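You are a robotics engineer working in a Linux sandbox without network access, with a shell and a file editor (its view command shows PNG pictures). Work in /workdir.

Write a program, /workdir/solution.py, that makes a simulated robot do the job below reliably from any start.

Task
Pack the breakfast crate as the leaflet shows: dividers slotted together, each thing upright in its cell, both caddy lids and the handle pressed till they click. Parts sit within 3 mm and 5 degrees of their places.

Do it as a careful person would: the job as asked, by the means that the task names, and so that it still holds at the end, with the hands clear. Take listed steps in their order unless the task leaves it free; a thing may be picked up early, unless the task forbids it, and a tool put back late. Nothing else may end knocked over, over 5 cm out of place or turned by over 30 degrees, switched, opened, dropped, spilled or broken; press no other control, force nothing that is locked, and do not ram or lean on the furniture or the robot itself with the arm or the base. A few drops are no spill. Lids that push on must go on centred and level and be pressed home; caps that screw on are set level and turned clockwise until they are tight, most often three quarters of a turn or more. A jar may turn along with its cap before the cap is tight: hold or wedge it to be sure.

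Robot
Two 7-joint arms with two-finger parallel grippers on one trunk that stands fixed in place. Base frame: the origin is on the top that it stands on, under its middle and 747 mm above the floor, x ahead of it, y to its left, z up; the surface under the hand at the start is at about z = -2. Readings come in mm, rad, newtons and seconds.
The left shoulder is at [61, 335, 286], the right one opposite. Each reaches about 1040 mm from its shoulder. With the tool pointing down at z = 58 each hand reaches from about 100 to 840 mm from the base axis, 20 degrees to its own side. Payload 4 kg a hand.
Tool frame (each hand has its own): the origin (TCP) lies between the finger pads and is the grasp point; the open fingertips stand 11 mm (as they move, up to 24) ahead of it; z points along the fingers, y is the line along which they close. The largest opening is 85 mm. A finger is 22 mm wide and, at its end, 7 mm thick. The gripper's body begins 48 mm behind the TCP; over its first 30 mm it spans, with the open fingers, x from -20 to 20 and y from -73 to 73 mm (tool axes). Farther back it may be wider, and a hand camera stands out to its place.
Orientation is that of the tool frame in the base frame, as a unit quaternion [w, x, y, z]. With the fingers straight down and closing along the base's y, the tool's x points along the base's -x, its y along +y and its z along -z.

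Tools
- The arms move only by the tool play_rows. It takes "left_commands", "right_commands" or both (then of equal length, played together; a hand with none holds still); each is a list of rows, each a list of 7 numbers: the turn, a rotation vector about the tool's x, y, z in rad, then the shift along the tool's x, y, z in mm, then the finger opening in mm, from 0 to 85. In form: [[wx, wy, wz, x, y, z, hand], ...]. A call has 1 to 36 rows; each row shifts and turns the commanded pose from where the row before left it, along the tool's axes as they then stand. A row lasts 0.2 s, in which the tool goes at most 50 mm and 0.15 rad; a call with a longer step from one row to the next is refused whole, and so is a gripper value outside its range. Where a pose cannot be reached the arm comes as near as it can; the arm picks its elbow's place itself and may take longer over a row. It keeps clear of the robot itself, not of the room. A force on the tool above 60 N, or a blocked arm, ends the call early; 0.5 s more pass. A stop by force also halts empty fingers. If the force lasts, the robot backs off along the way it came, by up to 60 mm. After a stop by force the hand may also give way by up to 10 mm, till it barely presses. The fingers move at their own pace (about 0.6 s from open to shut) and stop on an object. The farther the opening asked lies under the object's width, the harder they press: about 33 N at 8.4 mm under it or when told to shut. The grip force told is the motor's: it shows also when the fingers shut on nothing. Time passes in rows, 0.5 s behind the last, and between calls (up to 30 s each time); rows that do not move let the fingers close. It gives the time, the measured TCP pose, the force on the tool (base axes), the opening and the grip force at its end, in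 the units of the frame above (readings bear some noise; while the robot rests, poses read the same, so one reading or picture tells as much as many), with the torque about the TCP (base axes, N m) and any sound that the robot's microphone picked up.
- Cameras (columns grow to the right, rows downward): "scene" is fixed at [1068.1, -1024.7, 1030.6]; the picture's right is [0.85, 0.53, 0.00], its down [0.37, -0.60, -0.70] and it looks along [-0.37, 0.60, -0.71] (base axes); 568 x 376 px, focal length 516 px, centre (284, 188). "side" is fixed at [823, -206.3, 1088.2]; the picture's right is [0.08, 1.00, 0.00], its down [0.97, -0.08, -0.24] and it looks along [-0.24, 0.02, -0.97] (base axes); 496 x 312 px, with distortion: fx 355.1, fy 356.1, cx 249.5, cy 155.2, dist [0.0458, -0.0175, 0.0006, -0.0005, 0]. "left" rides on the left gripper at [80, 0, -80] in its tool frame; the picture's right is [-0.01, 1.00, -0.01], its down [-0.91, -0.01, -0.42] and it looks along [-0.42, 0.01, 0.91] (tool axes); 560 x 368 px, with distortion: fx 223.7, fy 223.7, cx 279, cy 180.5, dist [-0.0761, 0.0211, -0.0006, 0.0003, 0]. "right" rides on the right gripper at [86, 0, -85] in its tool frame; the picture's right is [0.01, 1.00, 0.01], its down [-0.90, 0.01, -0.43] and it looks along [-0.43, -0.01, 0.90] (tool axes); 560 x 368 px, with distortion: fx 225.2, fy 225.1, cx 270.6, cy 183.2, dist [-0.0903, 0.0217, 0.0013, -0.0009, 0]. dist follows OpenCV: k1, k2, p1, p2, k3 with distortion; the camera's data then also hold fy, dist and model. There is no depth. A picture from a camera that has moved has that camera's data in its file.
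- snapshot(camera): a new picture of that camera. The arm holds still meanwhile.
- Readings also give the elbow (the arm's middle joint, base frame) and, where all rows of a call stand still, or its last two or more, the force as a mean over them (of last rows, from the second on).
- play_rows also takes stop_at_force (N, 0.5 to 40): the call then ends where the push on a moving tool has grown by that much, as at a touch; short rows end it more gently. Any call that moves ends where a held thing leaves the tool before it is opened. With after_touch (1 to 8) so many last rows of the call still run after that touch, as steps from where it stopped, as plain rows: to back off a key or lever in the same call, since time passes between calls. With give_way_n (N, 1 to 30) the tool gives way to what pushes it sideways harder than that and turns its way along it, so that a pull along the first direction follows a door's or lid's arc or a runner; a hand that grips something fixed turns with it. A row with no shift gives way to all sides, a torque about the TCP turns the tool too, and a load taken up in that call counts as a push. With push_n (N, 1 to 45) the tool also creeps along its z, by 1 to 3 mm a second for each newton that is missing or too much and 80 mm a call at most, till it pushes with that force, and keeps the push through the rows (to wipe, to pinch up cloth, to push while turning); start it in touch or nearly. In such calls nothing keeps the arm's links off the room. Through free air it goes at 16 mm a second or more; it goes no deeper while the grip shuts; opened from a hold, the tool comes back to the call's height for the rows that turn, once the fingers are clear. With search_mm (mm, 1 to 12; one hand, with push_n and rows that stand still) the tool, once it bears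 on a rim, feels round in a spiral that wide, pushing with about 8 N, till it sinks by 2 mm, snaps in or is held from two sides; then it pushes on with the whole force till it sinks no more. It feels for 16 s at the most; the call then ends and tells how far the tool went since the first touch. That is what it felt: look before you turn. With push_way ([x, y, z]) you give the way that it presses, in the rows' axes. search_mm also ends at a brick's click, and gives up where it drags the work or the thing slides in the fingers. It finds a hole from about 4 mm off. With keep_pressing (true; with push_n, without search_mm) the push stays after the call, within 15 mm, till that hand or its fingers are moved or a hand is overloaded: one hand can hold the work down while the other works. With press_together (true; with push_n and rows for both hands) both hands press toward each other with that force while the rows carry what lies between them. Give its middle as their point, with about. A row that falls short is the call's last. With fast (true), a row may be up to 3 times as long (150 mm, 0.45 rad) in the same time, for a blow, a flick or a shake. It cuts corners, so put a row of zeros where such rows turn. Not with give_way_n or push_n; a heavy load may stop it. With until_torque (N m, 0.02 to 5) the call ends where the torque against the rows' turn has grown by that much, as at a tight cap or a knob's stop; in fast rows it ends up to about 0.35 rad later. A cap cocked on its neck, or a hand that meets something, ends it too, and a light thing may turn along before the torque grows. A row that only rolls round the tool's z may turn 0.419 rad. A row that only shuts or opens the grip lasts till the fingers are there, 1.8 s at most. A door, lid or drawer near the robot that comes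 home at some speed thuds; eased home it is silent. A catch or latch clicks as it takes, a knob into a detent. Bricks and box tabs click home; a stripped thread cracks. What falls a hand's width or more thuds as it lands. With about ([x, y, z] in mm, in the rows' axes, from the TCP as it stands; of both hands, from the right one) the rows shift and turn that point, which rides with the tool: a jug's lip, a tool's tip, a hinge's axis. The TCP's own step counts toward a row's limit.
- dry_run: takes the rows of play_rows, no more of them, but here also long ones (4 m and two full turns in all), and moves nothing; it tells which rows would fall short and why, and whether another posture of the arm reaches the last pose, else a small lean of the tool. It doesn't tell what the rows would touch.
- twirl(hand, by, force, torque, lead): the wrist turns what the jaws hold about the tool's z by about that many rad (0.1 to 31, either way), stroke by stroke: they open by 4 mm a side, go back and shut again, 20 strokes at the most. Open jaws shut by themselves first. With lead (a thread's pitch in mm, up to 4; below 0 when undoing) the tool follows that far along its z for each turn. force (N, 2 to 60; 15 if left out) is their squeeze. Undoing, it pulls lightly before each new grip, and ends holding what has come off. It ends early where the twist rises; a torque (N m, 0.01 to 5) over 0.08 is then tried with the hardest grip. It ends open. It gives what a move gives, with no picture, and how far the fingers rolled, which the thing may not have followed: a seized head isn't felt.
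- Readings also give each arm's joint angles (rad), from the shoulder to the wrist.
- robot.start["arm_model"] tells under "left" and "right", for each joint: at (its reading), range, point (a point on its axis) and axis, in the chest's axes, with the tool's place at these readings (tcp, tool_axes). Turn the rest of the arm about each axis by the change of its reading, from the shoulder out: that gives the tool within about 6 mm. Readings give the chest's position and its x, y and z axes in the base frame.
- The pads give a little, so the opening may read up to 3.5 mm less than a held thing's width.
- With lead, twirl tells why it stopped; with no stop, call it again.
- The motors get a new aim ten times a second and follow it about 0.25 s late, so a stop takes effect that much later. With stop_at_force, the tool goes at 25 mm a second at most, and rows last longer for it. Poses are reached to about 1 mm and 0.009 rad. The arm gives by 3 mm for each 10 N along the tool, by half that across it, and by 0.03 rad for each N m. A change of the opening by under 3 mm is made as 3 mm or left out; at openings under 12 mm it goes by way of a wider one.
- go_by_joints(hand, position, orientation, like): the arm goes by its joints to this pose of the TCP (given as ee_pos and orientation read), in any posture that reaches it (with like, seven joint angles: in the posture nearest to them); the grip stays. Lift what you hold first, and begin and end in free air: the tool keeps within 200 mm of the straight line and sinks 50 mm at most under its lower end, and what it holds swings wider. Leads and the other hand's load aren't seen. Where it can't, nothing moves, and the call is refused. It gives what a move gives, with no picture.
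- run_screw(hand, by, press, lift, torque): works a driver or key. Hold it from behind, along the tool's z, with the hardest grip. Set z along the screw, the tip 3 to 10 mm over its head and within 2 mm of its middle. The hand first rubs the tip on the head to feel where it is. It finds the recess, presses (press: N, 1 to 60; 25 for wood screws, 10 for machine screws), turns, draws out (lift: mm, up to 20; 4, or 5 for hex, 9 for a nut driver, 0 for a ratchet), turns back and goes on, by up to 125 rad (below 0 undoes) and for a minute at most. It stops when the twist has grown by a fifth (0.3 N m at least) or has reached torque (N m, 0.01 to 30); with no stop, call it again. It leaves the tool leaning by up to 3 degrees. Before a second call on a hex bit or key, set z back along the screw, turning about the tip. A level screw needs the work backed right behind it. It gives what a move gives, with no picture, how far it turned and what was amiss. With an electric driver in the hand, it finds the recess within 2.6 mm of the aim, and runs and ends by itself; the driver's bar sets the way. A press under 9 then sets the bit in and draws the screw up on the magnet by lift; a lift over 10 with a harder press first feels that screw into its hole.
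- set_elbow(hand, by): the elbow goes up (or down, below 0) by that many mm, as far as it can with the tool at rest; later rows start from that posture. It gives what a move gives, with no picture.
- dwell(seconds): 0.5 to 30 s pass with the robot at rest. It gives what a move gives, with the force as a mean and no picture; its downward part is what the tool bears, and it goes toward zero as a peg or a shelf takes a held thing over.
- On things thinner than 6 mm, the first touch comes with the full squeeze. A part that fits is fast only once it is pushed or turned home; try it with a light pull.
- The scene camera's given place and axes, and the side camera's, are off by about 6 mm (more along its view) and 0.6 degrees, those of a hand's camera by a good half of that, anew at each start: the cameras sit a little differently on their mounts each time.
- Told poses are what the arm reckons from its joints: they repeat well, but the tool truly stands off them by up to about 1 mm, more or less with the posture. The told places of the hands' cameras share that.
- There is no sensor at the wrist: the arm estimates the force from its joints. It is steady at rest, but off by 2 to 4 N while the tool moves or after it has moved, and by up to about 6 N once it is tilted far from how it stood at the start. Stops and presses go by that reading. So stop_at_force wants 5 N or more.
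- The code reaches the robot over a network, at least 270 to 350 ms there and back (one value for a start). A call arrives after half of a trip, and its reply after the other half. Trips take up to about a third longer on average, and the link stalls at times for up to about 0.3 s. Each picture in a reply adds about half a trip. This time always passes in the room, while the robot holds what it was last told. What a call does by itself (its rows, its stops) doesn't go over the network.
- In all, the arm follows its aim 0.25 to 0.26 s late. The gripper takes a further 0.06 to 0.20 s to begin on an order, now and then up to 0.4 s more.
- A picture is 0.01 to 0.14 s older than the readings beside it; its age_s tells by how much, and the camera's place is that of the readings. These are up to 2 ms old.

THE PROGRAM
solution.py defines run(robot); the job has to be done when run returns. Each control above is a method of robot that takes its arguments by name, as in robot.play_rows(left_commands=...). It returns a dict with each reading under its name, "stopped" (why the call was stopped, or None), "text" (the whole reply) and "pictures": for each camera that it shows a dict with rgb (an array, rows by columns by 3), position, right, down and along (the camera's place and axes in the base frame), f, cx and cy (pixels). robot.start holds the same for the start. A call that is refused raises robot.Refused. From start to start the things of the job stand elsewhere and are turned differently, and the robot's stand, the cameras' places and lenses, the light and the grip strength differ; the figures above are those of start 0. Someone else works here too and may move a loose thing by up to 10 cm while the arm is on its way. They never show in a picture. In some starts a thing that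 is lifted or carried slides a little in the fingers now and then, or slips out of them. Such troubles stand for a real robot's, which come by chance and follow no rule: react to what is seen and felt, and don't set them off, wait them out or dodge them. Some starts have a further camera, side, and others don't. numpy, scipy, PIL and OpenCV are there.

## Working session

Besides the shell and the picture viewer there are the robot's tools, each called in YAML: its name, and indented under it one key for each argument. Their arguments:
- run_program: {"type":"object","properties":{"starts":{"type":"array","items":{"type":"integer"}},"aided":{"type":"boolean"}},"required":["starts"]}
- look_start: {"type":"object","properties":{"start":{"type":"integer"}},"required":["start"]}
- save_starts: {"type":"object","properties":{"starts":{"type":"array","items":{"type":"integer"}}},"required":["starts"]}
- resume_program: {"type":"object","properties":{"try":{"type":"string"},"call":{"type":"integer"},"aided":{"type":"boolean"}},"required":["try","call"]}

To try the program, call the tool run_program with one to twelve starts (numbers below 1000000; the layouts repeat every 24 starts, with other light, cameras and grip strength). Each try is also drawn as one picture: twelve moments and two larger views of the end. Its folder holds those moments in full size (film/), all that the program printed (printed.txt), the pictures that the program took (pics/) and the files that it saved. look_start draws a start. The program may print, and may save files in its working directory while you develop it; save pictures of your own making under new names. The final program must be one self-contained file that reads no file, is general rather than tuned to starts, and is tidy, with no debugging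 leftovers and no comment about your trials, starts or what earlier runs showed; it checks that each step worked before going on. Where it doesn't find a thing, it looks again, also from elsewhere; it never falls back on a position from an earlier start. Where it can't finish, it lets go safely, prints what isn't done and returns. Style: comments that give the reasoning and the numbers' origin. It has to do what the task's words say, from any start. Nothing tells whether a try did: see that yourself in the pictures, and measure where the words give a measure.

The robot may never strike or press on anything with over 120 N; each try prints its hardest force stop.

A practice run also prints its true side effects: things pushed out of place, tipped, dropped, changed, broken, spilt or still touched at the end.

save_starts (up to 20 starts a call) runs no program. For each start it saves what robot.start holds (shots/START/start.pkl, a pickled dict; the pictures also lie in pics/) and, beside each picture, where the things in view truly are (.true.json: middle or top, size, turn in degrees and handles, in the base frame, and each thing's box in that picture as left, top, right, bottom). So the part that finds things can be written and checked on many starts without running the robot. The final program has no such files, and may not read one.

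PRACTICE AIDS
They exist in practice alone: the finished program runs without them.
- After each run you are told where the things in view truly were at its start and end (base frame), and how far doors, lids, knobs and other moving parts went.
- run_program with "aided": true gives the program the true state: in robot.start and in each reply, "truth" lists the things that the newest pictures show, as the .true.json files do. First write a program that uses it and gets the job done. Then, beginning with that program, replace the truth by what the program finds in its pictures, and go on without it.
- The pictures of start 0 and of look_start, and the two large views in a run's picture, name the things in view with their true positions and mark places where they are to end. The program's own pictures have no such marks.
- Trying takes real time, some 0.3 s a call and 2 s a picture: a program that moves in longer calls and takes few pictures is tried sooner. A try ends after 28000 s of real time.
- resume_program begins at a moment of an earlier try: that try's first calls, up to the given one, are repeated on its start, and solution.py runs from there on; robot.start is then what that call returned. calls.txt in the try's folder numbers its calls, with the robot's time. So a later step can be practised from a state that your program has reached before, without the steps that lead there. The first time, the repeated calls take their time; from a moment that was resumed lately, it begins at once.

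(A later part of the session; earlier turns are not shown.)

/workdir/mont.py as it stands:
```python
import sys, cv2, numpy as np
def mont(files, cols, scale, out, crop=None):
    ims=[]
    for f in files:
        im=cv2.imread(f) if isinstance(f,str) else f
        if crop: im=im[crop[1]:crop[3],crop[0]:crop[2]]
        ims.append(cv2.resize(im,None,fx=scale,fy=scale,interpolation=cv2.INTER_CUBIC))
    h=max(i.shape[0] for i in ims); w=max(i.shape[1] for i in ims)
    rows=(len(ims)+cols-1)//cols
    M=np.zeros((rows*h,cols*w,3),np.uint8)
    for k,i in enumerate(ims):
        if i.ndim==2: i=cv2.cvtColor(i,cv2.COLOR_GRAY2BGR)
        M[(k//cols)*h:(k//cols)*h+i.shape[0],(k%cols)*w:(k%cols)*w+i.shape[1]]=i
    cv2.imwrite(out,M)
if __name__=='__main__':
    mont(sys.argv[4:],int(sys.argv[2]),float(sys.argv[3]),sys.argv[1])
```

View /workdir/v/a.png

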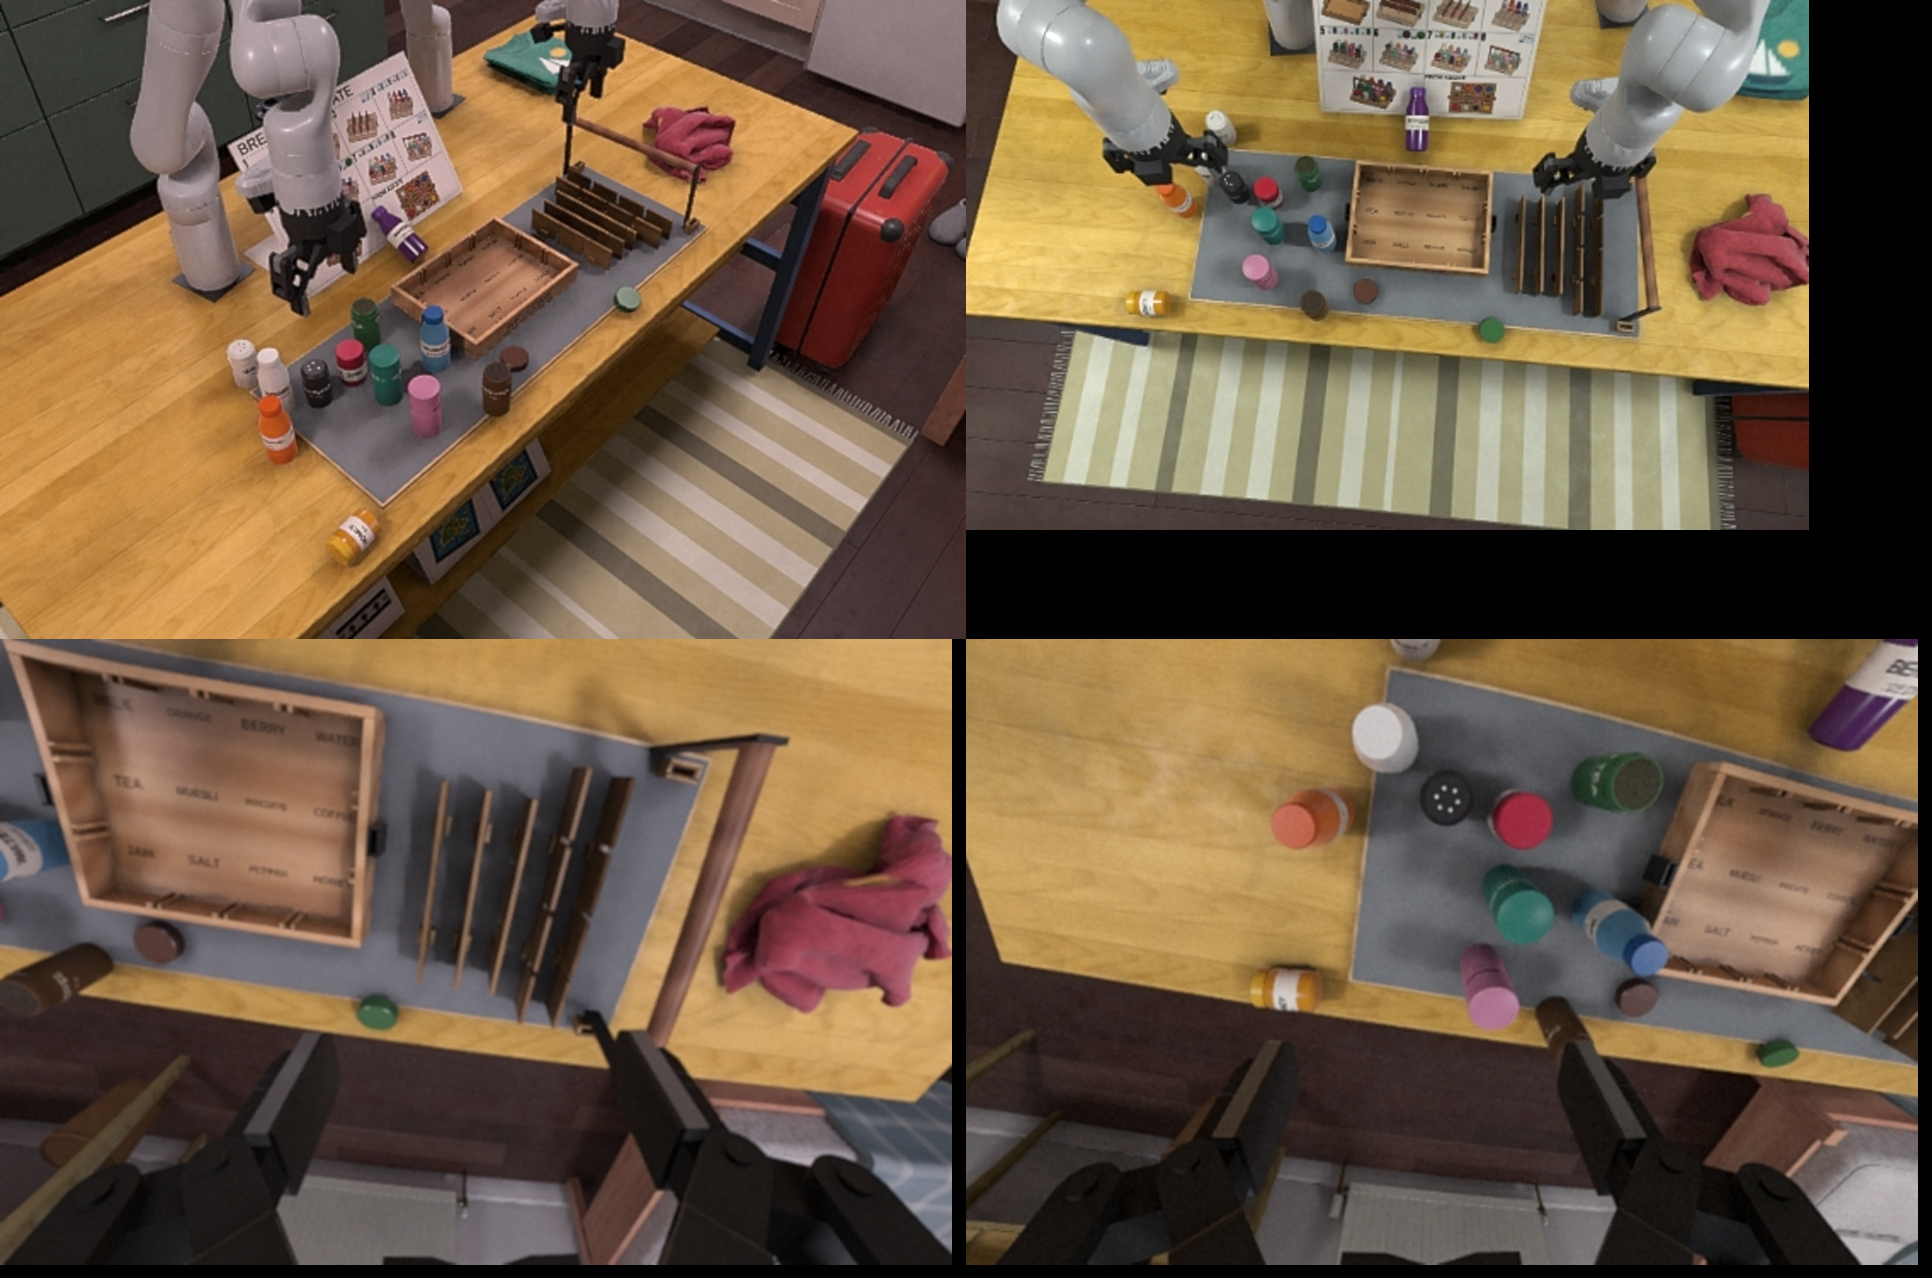

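View /workdir/v/b.png

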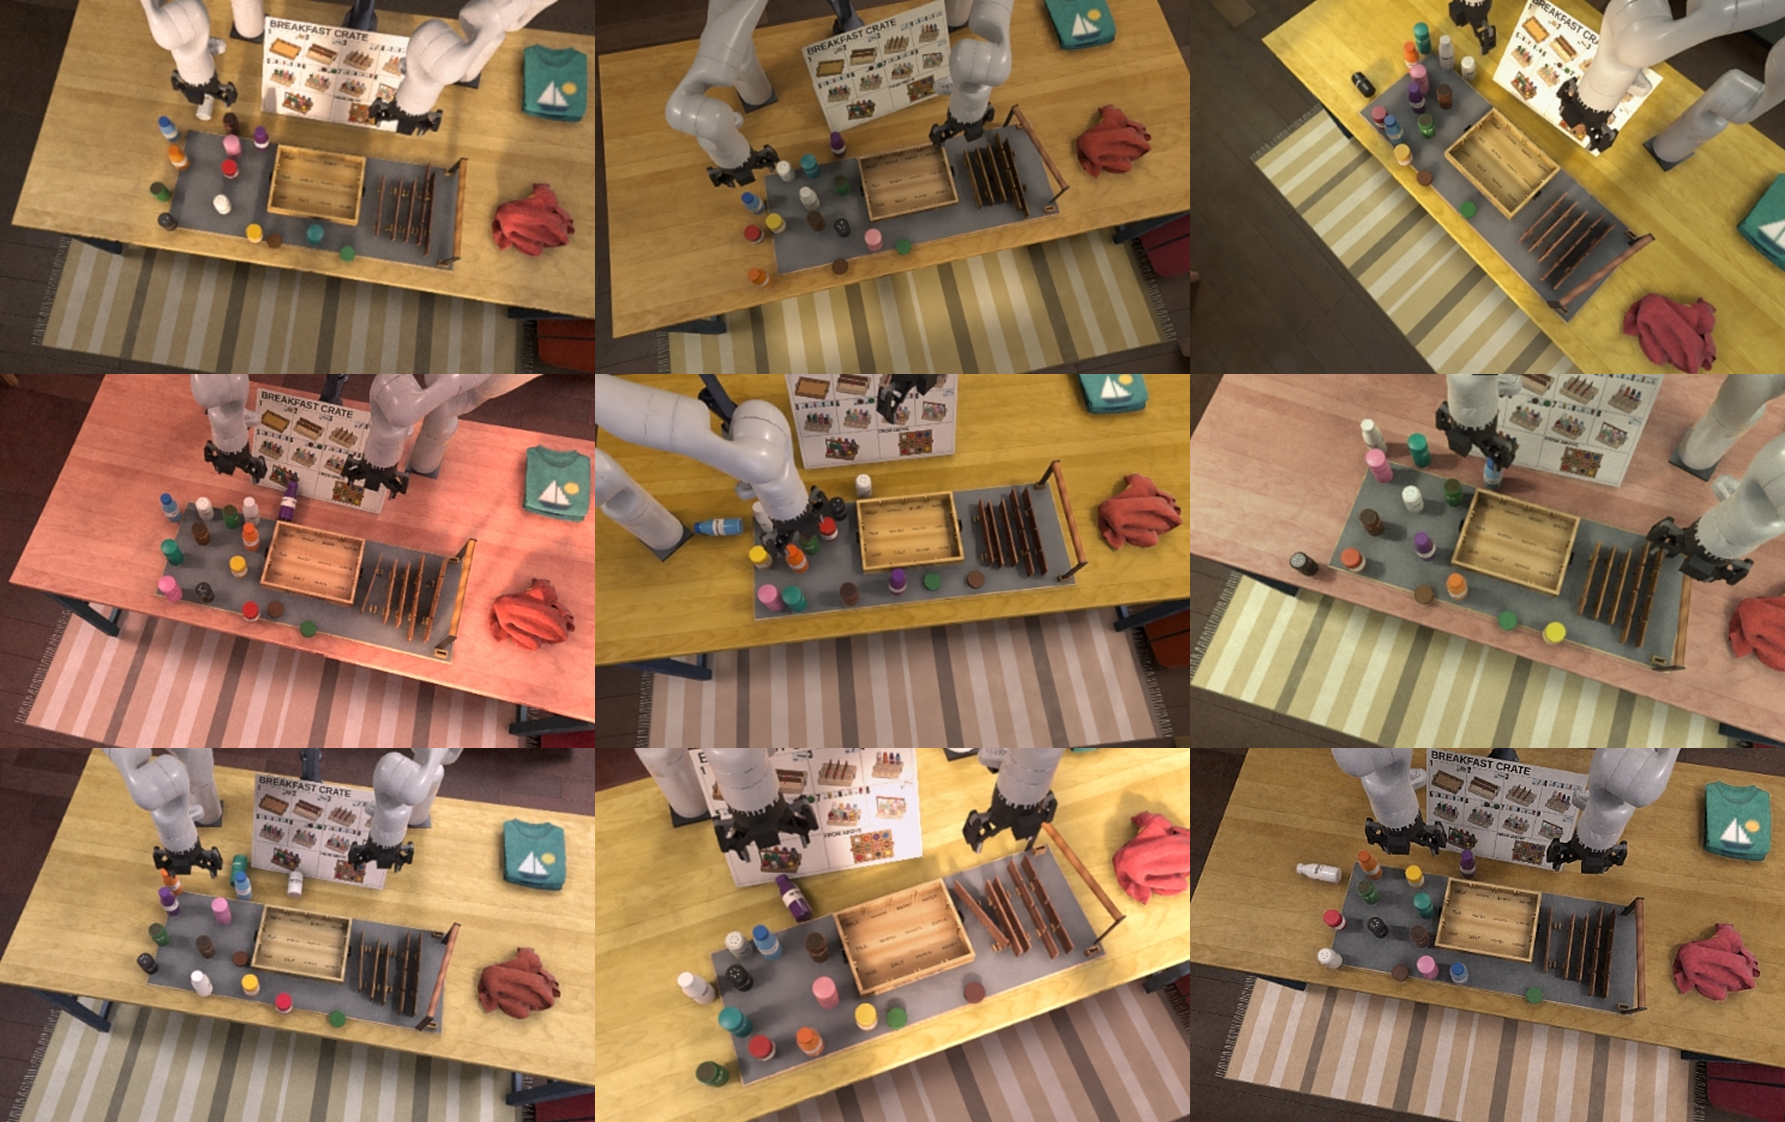

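```bash
cd /workdir; cat > tr.py <<'EOF'
import json,glob
def truth(s):
    T={}
    for c in ['side','scene','left','right']:
        try: d=json.load(open(f'shots/{s}/pics/000_{c}.true.json'))
        except: continue
        for t in d['things']:
            T[(t['name'],tuple(t.get('centre',t.get('top'))))]=t
    return list(T.values())
if __name__=='__main__':
    import collections
    C=collections.Counter()
    for s in list(range(28))+[48,49,72,73]:
        T=truth(s)
        for t in T: C[t['name']]+=1
        g={t['name']:t for t in T}
        print(s,len(T),g['long divider']['size'],g['long divider']['foot_top_z'],g['milk bottle']['size'],[int(t['yaw']) for t in T if 'divider' in t['name']],[(t['name'][:6],[int(x) for x in t['centre']],t['yaw'],t['tilt']) for t in T if t.get('tilt',0)>2])
    print(C)
    for t in truth(0)+truth(1):
        if not any(k in t['name'] for k in ['divider','bottle','tube','shaker']): print(t)
EOF
python3 tr.py
```

```text
0 16 [236.0, 4.0, 44.0] [7.0, 51.0] [43.0, 43.0, 114.0] [-10, -10, -10, 171, -10] [('berry ', [298, -108, 41], -101.0, 64)]
1 16 [233.0, 4.0, 44.0] [0.0, 44.0] [42.0, 42.0, 112.0] [2, 4, 4, 3, 2] [('milk b', [340, -390, 12], 95.0, 90)]
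2 16 [230.0, 4.0, 43.0] [3.0, 46.0] [42.0, 42.0, 111.0] [-12, -13, -12, -12, -12] []
3 16 [241.0, 4.0, 45.0] [2.0, 47.0] [44.0, 44.0, 116.0] [13, 13, 13, 13, 13] [('pepper', [717, -301, 13], -172.0, 90)]
4 16 [241.0, 4.0, 45.0] [9.0, 54.0] [44.0, 44.0, 116.0] [6, 0, -2, 6, 6] [('berry ', [345, -13, 32], 142.0, 78)]
5 16 [232.0, 4.0, 44.0] [1.0, 45.0] [42.0, 42.0, 112.0] [-42, -42, -43, -42, -42] [('water ', [157, -229, 14], -46.0, 90)]
6 16 [230.0, 4.0, 43.0] [0.0, 44.0] [42.0, 42.0, 111.0] [15, 15, 15, 15, 15] []
7 16 [237.0, 4.0, 45.0] [6.0, 51.0] [43.0, 43.0, 114.0] [-10, -10, -6, -10, -8] [('muesli', [287, -217, 19], 86.0, 90), ('salt s', [330, -47, 17], -95.0, 90)]
8 16 [228.0, 4.0, 43.0] [-1.0, 42.0] [41.0, 41.0, 110.0] [3, 3, 19, 3, 4] [('berry ', [374, -159, 11], -74.0, 90)]
9 16 [235.0, 4.0, 44.0] [2.0, 47.0] [43.0, 43.0, 113.0] [-7, -7, -4, -7, -7] [('milk b', [356, -491, 15], 172.0, 90)]
10 16 [238.0, 4.0, 45.0] [4.0, 49.0] [43.0, 43.0, 115.0] [8, 8, 13, 8, 8] [('milk b', [315, -52, 45], 92.0, 53), ('berry ', [299, 45, 45], 108.0, 54), ('jam ja', [595, -313, 17], -173.0, 90)]
11 16 [233.0, 4.0, 44.0] [4.0, 48.0] [42.0, 42.0, 112.0] [-4, -2, -2, -2, -2] []
12 16 [243.0, 4.0, 46.0] [4.0, 50.0] [44.0, 44.0, 117.0] [-41, -43, -43, -43, -43] [('berry ', [389, 173, 17], 30.0, 90), ('tea ca', [237, -357, 17], 125.0, 90), ('muesli', [171, -29, 17], -121.0, 90), ('coffee', [327, 92, 17], -141.0, 90), ('salt s', [70, -154, 16], -130.0, 90)]
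13 16 [239.0, 4.0, 45.0] [3.0, 47.0] [43.0, 43.0, 115.0] [-6, -6, -6, -6, -6] [('milk b', [213, -285, 15], -92.0, 90), ('coffee', [273, -74, 35], 131.0, 49), ('salt s', [309, 89, 15], -95.0, 88)]
14 16 [231.0, 4.0, 43.0] [5.0, 48.0] [42.0, 42.0, 112.0] [7, 7, 7, 7, 9] [('water ', [371, -354, 17], 99.0, 90)]
15 16 [243.0, 4.0, 46.0] [0.0, 46.0] [44.0, 44.0, 117.0] [-34, -34, -34, -34, -32] [('milk b', [92, -150, 13], -127.0, 90), ('berry ', [253, 44, 40], -106.0, 56)]
16 16 [238.0, 4.0, 45.0] [8.0, 53.0] [43.0, 43.0, 115.0] [1, 1, 1, 1, 1] [('milk b', [282, -333, 20], -93.0, 90), ('orange', [559, -459, 20], 0.0, 90), ('muesli', [284, -226, 20], -84.0, 90), ('biscui', [508, -447, 21], 176.0, 90)]
17 16 [230.0, 4.0, 43.0] [6.0, 49.0] [42.0, 42.0, 111.0] [11, 12, 11, 11, 11] [('milk b', [544, -405, 18], 9.0, 90)]
18 16 [237.0, 4.0, 45.0] [4.0, 48.0] [43.0, 43.0, 114.0] [1, 1, 6, 1, 0] [('milk b', [314, -277, 16], -89.0, 90), ('muesli', [322, -181, 16], -84.0, 90)]
19 16 [234.0, 4.0, 44.0] [1.0, 45.0] [43.0, 43.0, 113.0] [-6, -6, -6, -5, -6] [('berry ', [324, -32, 29], -101.0, 72), ('tea ca', [581, -384, 13], -1.0, 90), ('muesli', [273, -186, 14], -95.0, 90)]
20 16 [243.0, 4.0, 46.0] [8.0, 53.0] [44.0, 44.0, 118.0] [9, 10, 7, 9, 9] [('pepper', [760, -439, 19], -174.0, 90)]
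21 16 [237.0, 4.0, 45.0] [1.0, 45.0] [43.0, 43.0, 114.0] [-33, -33, -27, -33, -33] [('milk b', [149, -122, 13], 57.0, 90), ('jam ja', [334, -400, 13], -32.0, 90)]
22 16 [242.0, 4.0, 46.0] [6.0, 51.0] [44.0, 44.0, 117.0] [2, 2, 2, 2, 2] [('muesli', [354, -389, 18], 96.0, 90), ('biscui', [628, -469, 18], 180.0, 90), ('salt s', [370, -233, 17], 88.0, 90)]
23 16 [232.0, 4.0, 44.0] [0.0, 44.0] [42.0, 42.0, 112.0] [10, 9, 9, 10, 9] [('orange', [608, -394, 12], -173.0, 90)]
24 16 [236.0, 4.0, 44.0] [7.0, 51.0] [43.0, 43.0, 114.0] [-10, -10, -10, 171, -10] [('berry ', [298, -108, 41], -101.0, 64)]
25 16 [233.0, 4.0, 44.0] [0.0, 44.0] [42.0, 42.0, 112.0] [2, 4, 4, 3, 2] [('milk b', [340, -390, 12], 95.0, 90)]
26 16 [230.0, 4.0, 43.0] [3.0, 46.0] [42.0, 42.0, 111.0] [-12, -13, -12, -12, -12] []
27 16 [241.0, 4.0, 45.0] [2.0, 47.0] [44.0, 44.0, 116.0] [13, 13, 13, 13, 13] [('pepper', [717, -301, 13], -172.0, 90)]
48 16 [236.0, 4.0, 44.0] [7.0, 51.0] [43.0, 43.0, 114.0] [-10, -10, -10, 171, -10] [('berry ', [298, -108, 41], -101.0, 64)]
49 16 [233.0, 4.0, 44.0] [0.0, 44.0] [42.0, 42.0, 112.0] [2, 4, 4, 3, 2] [('milk b', [340, -390, 12], 95.0, 90)]
72 16 [236.0, 4.0, 44.0] [7.0, 51.0] [43.0, 43.0, 114.0] [-10, -10, -10, 171, -10] [('berry ', [298, -108, 41], -101.0, 64)]
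73 16 [233.0, 4.0, 44.0] [0.0, 44.0] [42.0, 42.0, 112.0] [2, 4, 4, 3, 2] [('milk b', [340, -390, 12], 95.0, 90)]
Counter({'short divider': 96, 'long divider': 64, 'milk bottle': 32, 'orange juice bottle': 32, 'berry juice bottle': 32, 'water bottle': 32, 'tea caddy': 32, 'muesli tube': 32, 'biscuit tube': 32, 'coffee caddy': 32, 'jam jar': 32, 'salt shaker': 32, 'pepper shaker': 32})
{'name': 'tea caddy', 'centre': [390.0, -318.0, 45.0], 'size': [43.0, 43.0, 77.0], 'yaw': 125.0, 'tilt': 0, 'foot_top_z': [7.0, 84.0], 'box': [355, 65, 411, 104]}
{'name': 'coffee caddy', 'centre': [634.0, -320.0, 45.0], 'size': [43.0, 43.0, 77.0], 'yaw': 170.0, 'tilt': 0, 'foot_top_z': [7.0, 84.0], 'box': [335, 209, 370, 252]}
{'name': 'jam jar', 'centre': [420.0, -392.0, 39.0], 'size': [43.0, 43.0, 65.0], 'yaw': 179.0, 'tilt': 0, 'foot_top_z': [7.0, 72.0], 'box': [306, 88, 345, 124]}
{'name': 'tea caddy', 'centre': [644.0, -435.0, 30.0], 'size': [42.0, 42.0, 76.0], 'yaw': 53.0, 'tilt': 0, 'foot_top_z': [-9.0, 68.0], 'box': [218, 207, 237, 249]}
{'name': 'coffee caddy', 'centre': [402.0, -297.0, 30.0], 'size': [42.0, 42.0, 76.0], 'yaw': 110.0, 'tilt': 0, 'foot_top_z': [-9.0, 68.0], 'box': [281, 67, 315, 106]}
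{'name': 'jam jar', 'centre': [537.0, -263.0, 32.0], 'size': [42.0, 42.0, 64.0], 'yaw': 103.0, 'tilt': 0, 'foot_top_z': [0.0, 64.0], 'box': [303, 161, 334, 195]}
```

```bash
cd /workdir; python3 mont.py v/a.png 3 1.3 shots/{10,11,12,13,14,15,16,17,18}/pics/000_side.png
python3 mont.py v/b.png 3 1.2 shots/{19,20,21,22,23}/pics/000_side.png shots/{10,12,15,21}/pics/000_scene.png
```

```text
(no output)
```

View /workdir/v/a.png

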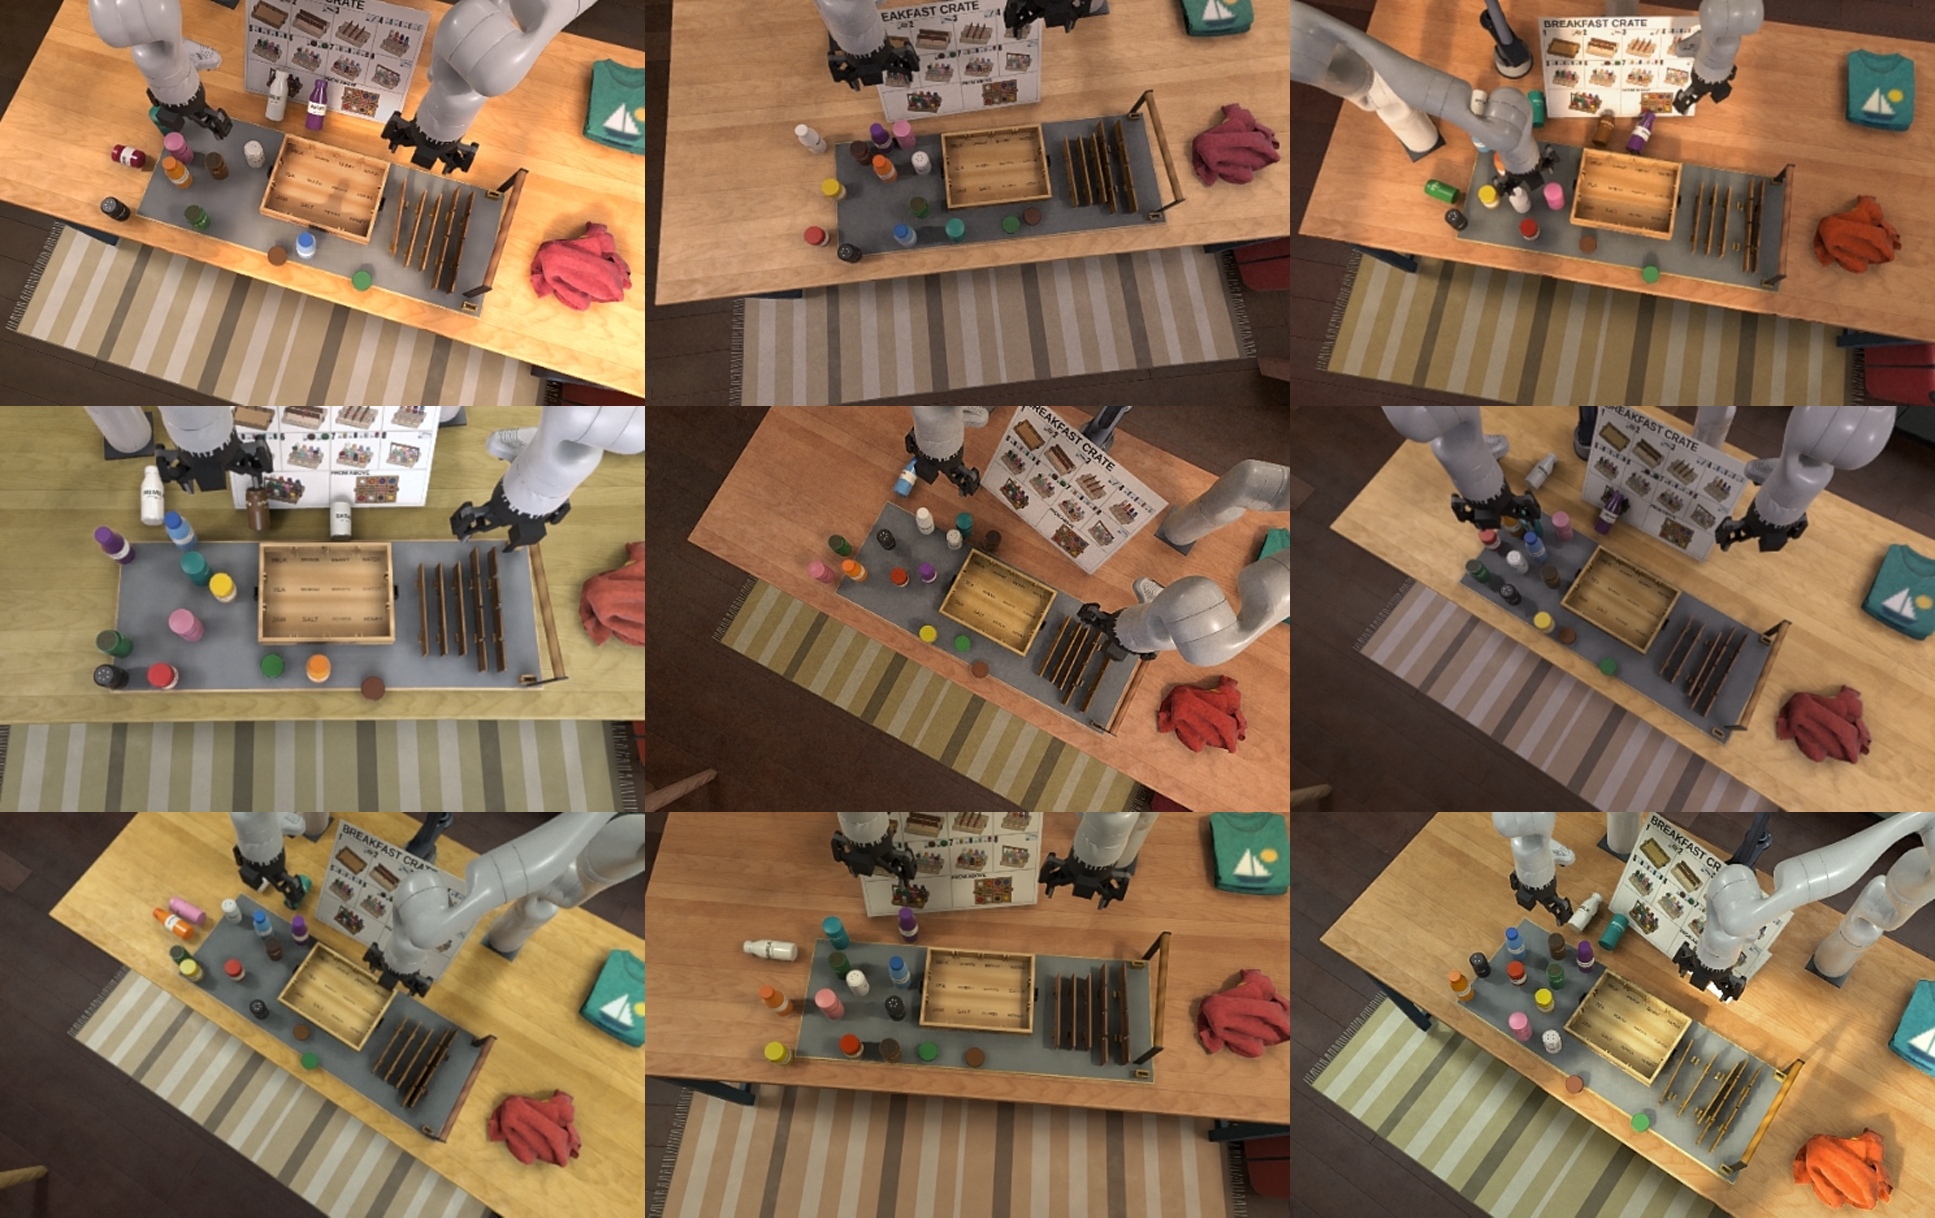

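View /workdir/v/b.png

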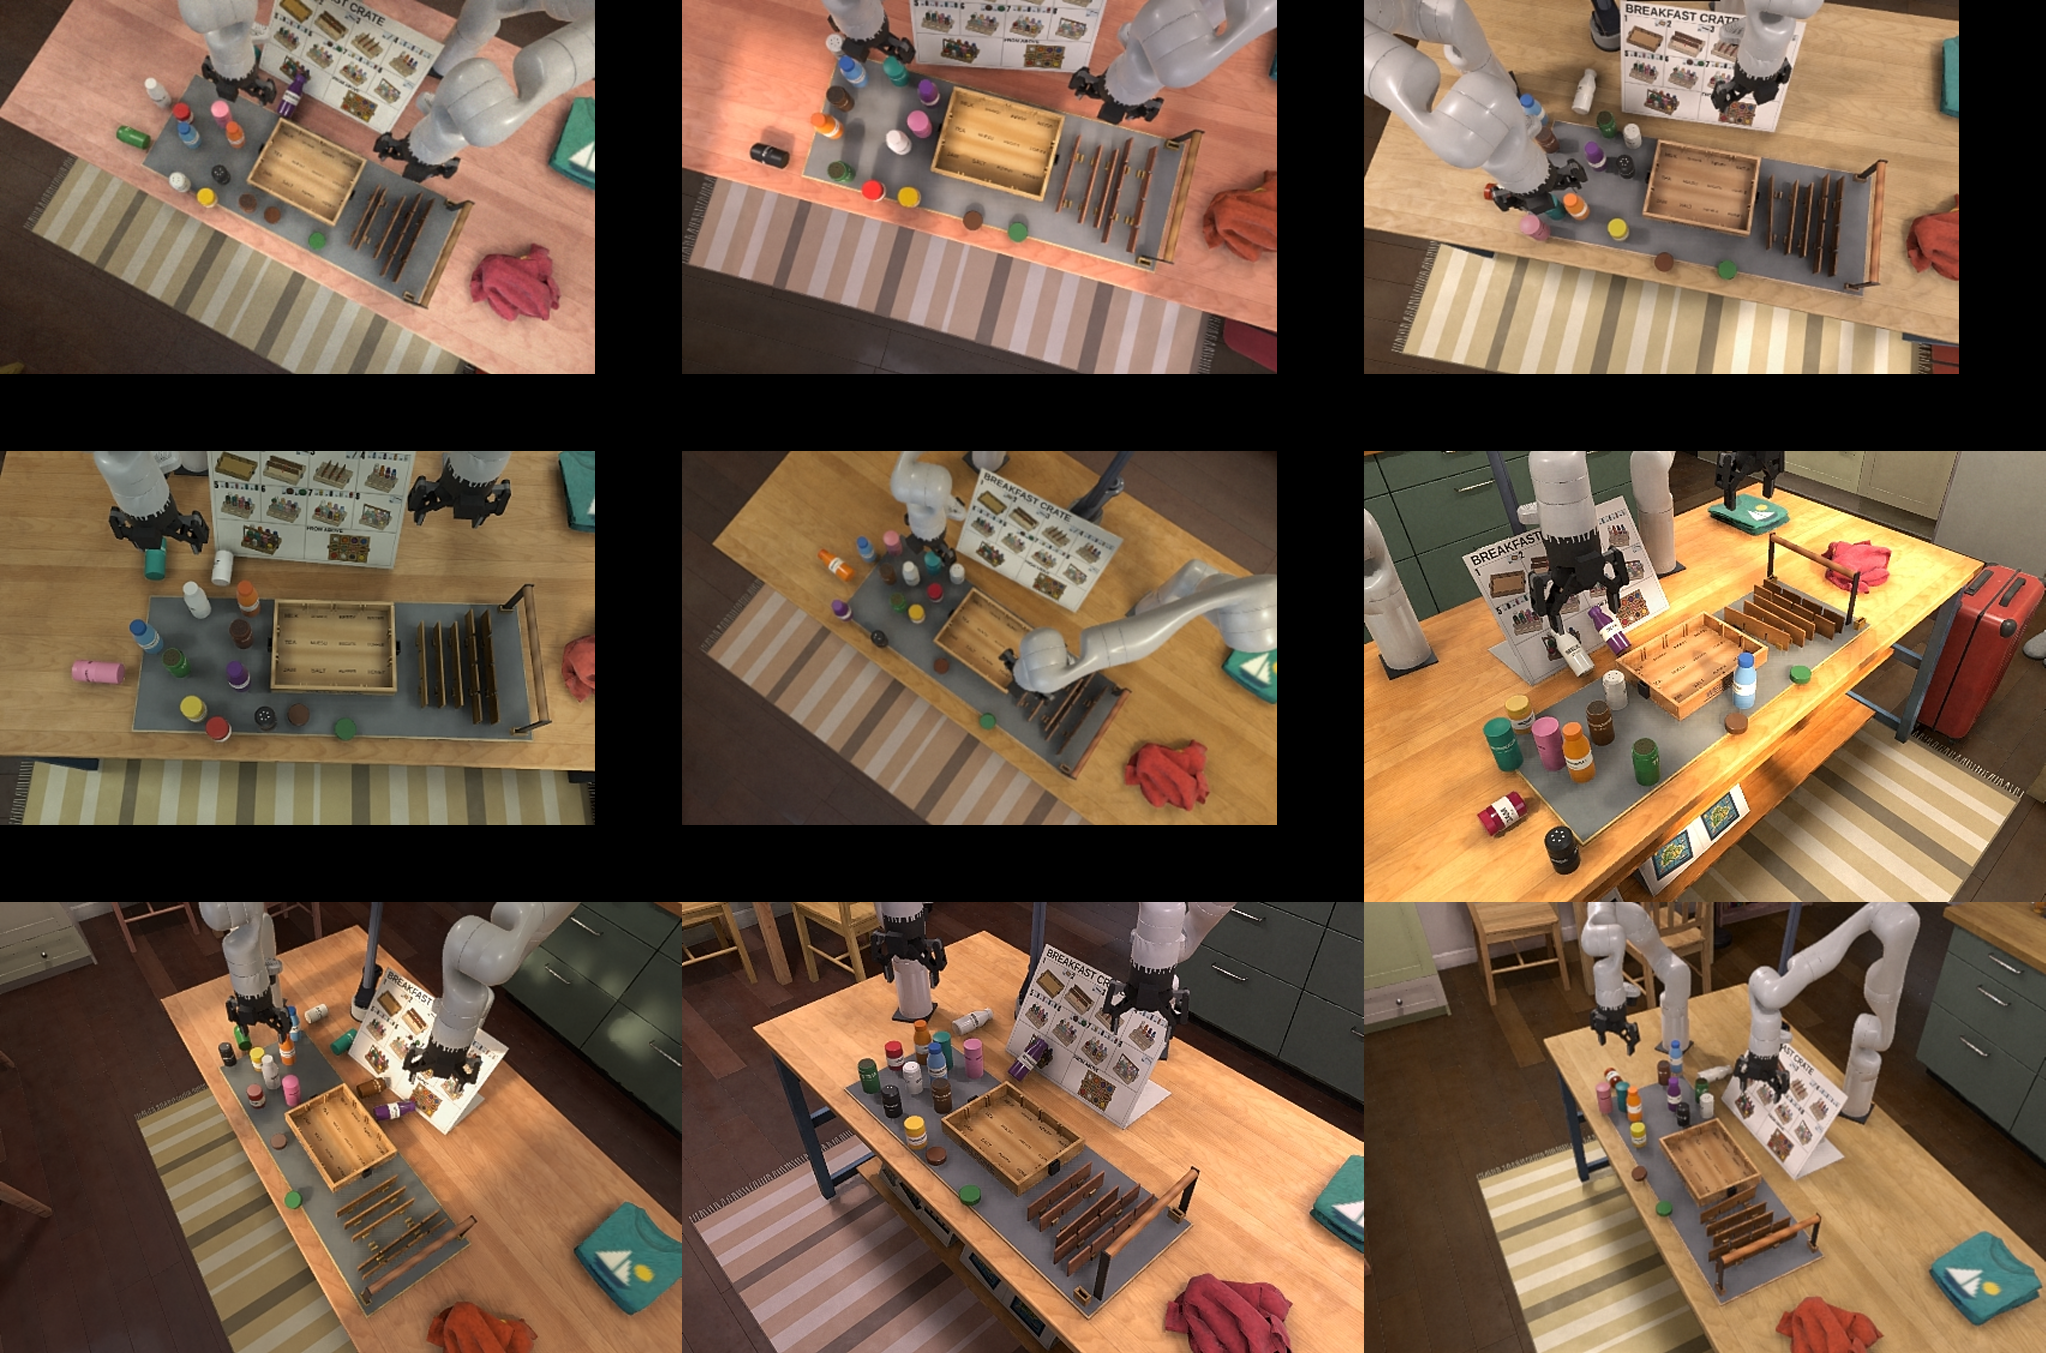

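```bash
cd /workdir; mkdir -p dev; cat > dev/lib0.py <<'EOF'
import numpy as np, pickle, time
from scipy.spatial.transform import Rotation as Rot
def Rz(a): return Rot.from_rotvec([0,0,a]).as_matrix()
def Ry(a): return Rot.from_rotvec([0,a,0]).as_matrix()
def Rx(a): return Rot.from_rotvec([a,0,0]).as_matrix()
DOWN=np.diag([-1.,1,-1])
def down(yaw,pitch=0): return Rz(np.radians(yaw))@Ry(-np.radians(pitch))@DOWN
def q2R(q): return Rot.from_quat([q[1],q[2],q[3],q[0]]).as_matrix()
class B:
    def __init__(s,robot):
        s.r=robot; s.last=robot.start; s.log=[]
    def pose(s,h): return np.array(s.last[h+'_ee_pos'],float), q2R(s.last[h+'_orientation'])
    def move(s,h,p,R=None,g=85,step=45,**kw):
        p0,R0=s.pose(h)
        if R is None: R=R0
        p=np.array(p,float)
        rv=Rot.from_matrix(R0.T@R).as_rotvec()
        n=int(max(1,np.ceil(np.linalg.norm(p-p0)/step),np.ceil(np.linalg.norm(rv)/0.14)))
        rows=[];Rc=R0
        for i in range(n):
            rows.append(list(rv/n)+list(Rc.T@(p-p0)/n)+[g]); Rc=Rc@Rot.from_rotvec(rv/n).as_matrix()
        t=time.time()
        s.last=s.r.play_rows(**{h+'_commands':rows},**kw)
        p1,R1=s.pose(h)
        print('move',h,p.round(1),'err',(p1-p).round(1),np.degrees(Rot.from_matrix(R1@R.T).as_rotvec()).round(2),s.last['stopped'],list(s.last.get('pictures',{})),round(time.time()-t,2),n,s.last['clock'],s.last[h+'_joint angles'],s.last[h+'_ft_force'])
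        return s.last
    def snap(s,c):
        t=time.time()
        r=s.r.snapshot(camera=c); s.log.append(r)
        print('snap',len(s.log)-1,c,round(time.time()-t,2))
        pickle.dump(s.log,open('log.pkl','wb'))
        return r
EOF
cat dev/lib0.py > solution.py; cat >> solution.py <<'EOF'
def run(robot):
    b=B(robot)
    print(robot.start.get('truth'))
    r=b.move('right',[450,-400,300],down(90)); print(r['text']); print(r.keys())
    b.move('right',[450,-350,300],down(170))
    b.move('left',[540,250,300],down(90))
    b.move('left',[540,250,300],down(170))
    b.move('right',[340,-170,230],down(170,25)); r=b.snap('right'); print(r['text'],r.keys(),r.get('truth'))
    b.move('right',[270,-190,230],down(170,35)); b.snap('right')
    b.move('right',[290,-30,230],down(170,35)); b.snap('right')
    b.move('right',[340,-30,140],down(170,30)); b.snap('right')
    b.move('right',[320,-190,140],down(170,30)); b.snap('right')
    b.move('right',[490,-120,140],down(170,0)); r=b.snap('right'); print(r.get('truth'))
    b.move('right',[450,-170,90],down(170,-10)); b.snap('right')
    b.move('right',[490,-60,90],down(80,0)); r=b.snap('right'); print(r.get('truth'))
    b.move('right',[490,-150,200],down(80,0))
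    b.move('right',[630,-260,130],down(0,0)); r=b.snap('right'); print(r.get('truth'))
    b.move('right',[450,-400,300],down(0,0))
    b.move('left',[560,120,160],down(170,0)); r=b.snap('left'); print(r.get('truth'))
    b.move('left',[560,60,120],down(80,0)); b.snap('left')
    b.move('left',[560,20,90],down(80,30)); b.snap('left')
    b.move('left',[560,130,100],down(80,30)); r=b.snap('left'); print(r.get('truth'))
    b.move('left',[480,200,90],down(80,25)); b.snap('left')
    b.move('left',[690,150,90],down(80,25)); b.snap('left')
    b.move('left',[690,-30,70],down(0,0)); r=b.snap('left'); print(r.get('truth'))
    b.move('left',[540,100,300],down(0,0))
    b.snap('scene'); b.snap('side')
    print(robot.dry_run(left_commands=[[0,0,0,-800,0,0,85]]))
    print(robot.dry_run(left_commands=[[0,0,2,0,0,0,85]]))
    print(robot.dry_run(left_commands=[[0,0,-2,0,0,0,85]]))
    import os; print(os.cpu_count())
    t=time.time(); a=np.random.rand(1500,1500).astype('f'); a@a; print(time.time()-t)
    t=time.time(); x=0
    for i in range(3000000): x+=i
    print(time.time()-t)
EOF
python3 -c "
import time,numpy as np
def f():
    t=time.time(); a=np.random.rand(1500,1500).astype('f'); a@a; print(time.time()-t)
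    t=time.time(); x=0
    for i in range(3000000): x+=i
    print(time.time()-t)
f()"; lscpu | grep -E "Model name|Flags" | cut -c1-1500; ls $(python3 -c "import site;print(site.getsitepackages()[0])"); df -h /workdir
```

```text
0.11502194404602051
0.1715097427368164
OpenGL
PIL
__pycache__
absl
absl_py-2.2.2.dist-info
etils
etils-1.12.0.dist-info
fsspec
fsspec-2024.12.0.dist-info
glfw
glfw-2.10.0.dist-info
importlib_resources
importlib_resources-6.4.4.dist-info
mujoco
mujoco-3.10.0.dist-info
mujoco.libs
numpy
numpy-2.3.5.dist-info
numpy.libs
pillow-12.3.0.dist-info
pillow.libs
pyopengl-3.1.10.dist-info
scipy
scipy-1.16.1.dist-info
scipy.libs
typing_extensions-4.15.0.dist-info
typing_extensions.py
zipp
zipp-3.21.0.dist-info
Filesystem      Size  Used Avail Use% Mounted on
/dev/vda        252G  1.5G   80G   2% /
bash: lscpu: command not found
```

run_program:
  starts: [0]
  aided: true

```text
start 0: the program ran to its end; ended at 66 s after 44 calls; force stops 0; side effects: none; picture: runs/003_start0/film.png
truly, at the start (base frame, mm): long divider middle [570.0, 157.0, 29.0], turned -10.0 degrees; long divider middle [576.0, 191.0, 29.0], turned -10.0 degrees; short divider middle [552.0, 54.0, 29.0], turned -10.0 degrees; short divider middle [558.0, 88.0, 29.0], turned 171.0 degrees; short divider middle [564.0, 122.0, 29.0], turned -10.0 degrees; milk bottle middle [365.0, -495.0, 64.0], turned -130.0 degrees; orange juice bottle middle [419.0, -554.0, 55.0], turned 150.0 degrees; berry juice bottle middle [298.0, -108.0, 41.0], turned -101.0 degrees; water bottle middle [510.0, -299.0, 64.0], turned -157.0 degrees; tea caddy middle [390.0, -318.0, 45.0], turned 125.0 degrees; muesli tube middle [488.0, -391.0, 53.0], turned 110.0 degrees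; biscuit tube middle [570.0, -409.0, 53.0], turned -65.0 degrees; coffee caddy middle [634.0, -320.0, 45.0], turned 170.0 degrees; jam jar middle [420.0, -392.0, 39.0], turned 179.0 degrees; salt shaker middle [280.0, -476.0, 34.0], turned 83.0 degrees; pepper shaker middle [404.0, -452.0, 43.0], turned -162.0 degrees
truly, at the end (base frame, mm): long divider middle [570.0, 157.0, 29.0], turned -10.0 degrees; long divider middle [576.0, 191.0, 29.0], turned -10.0 degrees; short divider middle [552.0, 54.0, 29.0], turned -10.0 degrees; short divider middle [558.0, 88.0, 29.0], turned 171.0 degrees; short divider middle [564.0, 122.0, 29.0], turned -10.0 degrees; milk bottle middle [365.0, -495.0, 64.0], turned -130.0 degrees; orange juice bottle middle [419.0, -554.0, 55.0], turned 150.0 degrees; berry juice bottle middle [298.0, -108.0, 41.0], turned -101.0 degrees; water bottle middle [510.0, -299.0, 64.0], turned -157.0 degrees; tea caddy middle [390.0, -318.0, 45.0], turned 125.0 degrees; muesli tube middle [488.0, -391.0, 53.0], turned 110.0 degrees; biscuit tube middle [570.0, -409.0, 53.0], turned -65.0 degrees; coffee caddy middle [634.0, -320.0, 45.0], turned 170.0 degrees; jam jar middle [420.0, -392.0, 39.0], turned 179.0 degrees; salt shaker middle [280.0, -476.0, 34.0], turned 83.0 degrees; pepper shaker middle [404.0, -452.0, 43.0], turned -162.0 degrees
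-452.0, 43.0], 'size': [41.0, 41.0, 72.0], 'yaw': -162.0, 'tilt': 0, 'foot_top_z': [7.0, 79.0]}], 'pictures': {}}
{'stopped': None, 'text': 'every row is in reach', 'every row is in reach': '', 'truth': [{'name': 'long divider', 'centre': [570.0, 157.0, 29.0], 'size': [236.0, 4.0, 44.0], 'yaw': -10.0, 'tilt': 0, 'foot_top_z': [7.0, 51.0]}, {'name': 'long divider', 'centre': [576.0, 191.0, 29.0], 'size': [236.0, 4.0, 44.0], 'yaw': -10.0, 'tilt': 0, 'foot_top_z': [7.0, 51.0]}, {'name': 'short divider', 'centre': [552.0, 54.0, 29.0], 'size': [176.0, 4.0, 44.0], 'yaw': -10.0, 'tilt': 0, 'foot_top_z': [7.0, 51.0]}, {'name': 'short divider', 'centre': [558.0, 88.0, 29.0], 'size': [176.0, 4.0, 44.0], 'yaw': 171.0, 'tilt': 0, 'foot_top_z': [7.0, 51.0]}, {'name': 'short divider', 'centre': [564.0, 122.0, 29.0], 'size': [176.0, 4.0, 44.0], 'yaw': -10.0, 'tilt': 0, 'foot_top_z': [7.0, 51.0]}, {'name': 'milk bottle', 'centre': [365.0, -495.0, 64.0], 'size': [43.0, 43.0, 114.0], 'yaw': -130.0, 'tilt': 0, 'foot_top_z': [7.0, 121.0]}, {'name': 'orange juice bottle', 'centre': [419.0, -554.0, 55.0], 'size': [43.0, 43.0, 114.0], 'yaw': 150.0, 'tilt': 0, 'foot_top_z': [-2.0, 112.0]}, {'name': 'berry juice bottle', 'centre': [298.0, -108.0, 41.0], 'size': [43.0, 43.0, 114.0], 'yaw': -101.0, 'tilt': 64, 'foot_top_z': [-7.0, 88.0]}, {'name': 'water bottle', 'centre': [510.0, -299.0, 64.0], 'size': [43.0, 43.0, 114.0], 'yaw': -157.0, 'tilt': 0, 'foot_top_z': [7.0, 121.0]}, {'name': 'tea caddy', 'centre': [390.0, -318.0, 45.0], 'size': [43.0, 43.0, 77.0], 'yaw': 125.0, 'tilt': 0, 'foot_top_z': [7.0, 84.0]}, {'name': 'muesli tube', 'centre': [488.0, -391.0, 53.0], 'size': [43.0, 43.0, 92.0], 'yaw': 110.0, 'tilt': 0, 'foot_top_z': [7.0, 98.0]}, {'name': 'biscuit tube', 'centre': [570.0, -409.0,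 53.0], 'size': [43.0, 43.0, 92.0], 'yaw': -65.0, 'tilt': 0, 'foot_top_z': [7.0, 98.0]}, {'name': 'coffee caddy', 'centre': [634.0, -320.0, 45.0], 'size': [43.0, 43.0, 77.0], 'yaw': 170.0, 'tilt': 0, 'foot_top_z': [7.0, 84.0]}, {'name': 'jam jar', 'centre': [420.0, -392.0, 39.0], 'size': [43.0, 43.0, 65.0], 'yaw': 179.0, 'tilt': 0, 'foot_top_z': [7.0, 72.0]}, {'name': 'salt shaker', 'centre': [280.0, -476.0, 34.0], 'size': [41.0, 41.0, 72.0], 'yaw': 83.0, 'tilt': 0, 'foot_top_z': [-2.0, 70.0]}, {'name': 'pepper shaker', 'centre': [404.0, -452.0, 43.0], 'size': [41.0, 41.0, 72.0], 'yaw': -162.0, 'tilt': 0, 'foot_top_z': [7.0, 79.0]}], 'pictures': {}}
2
0.08607196807861328
0.12868165969848633
```

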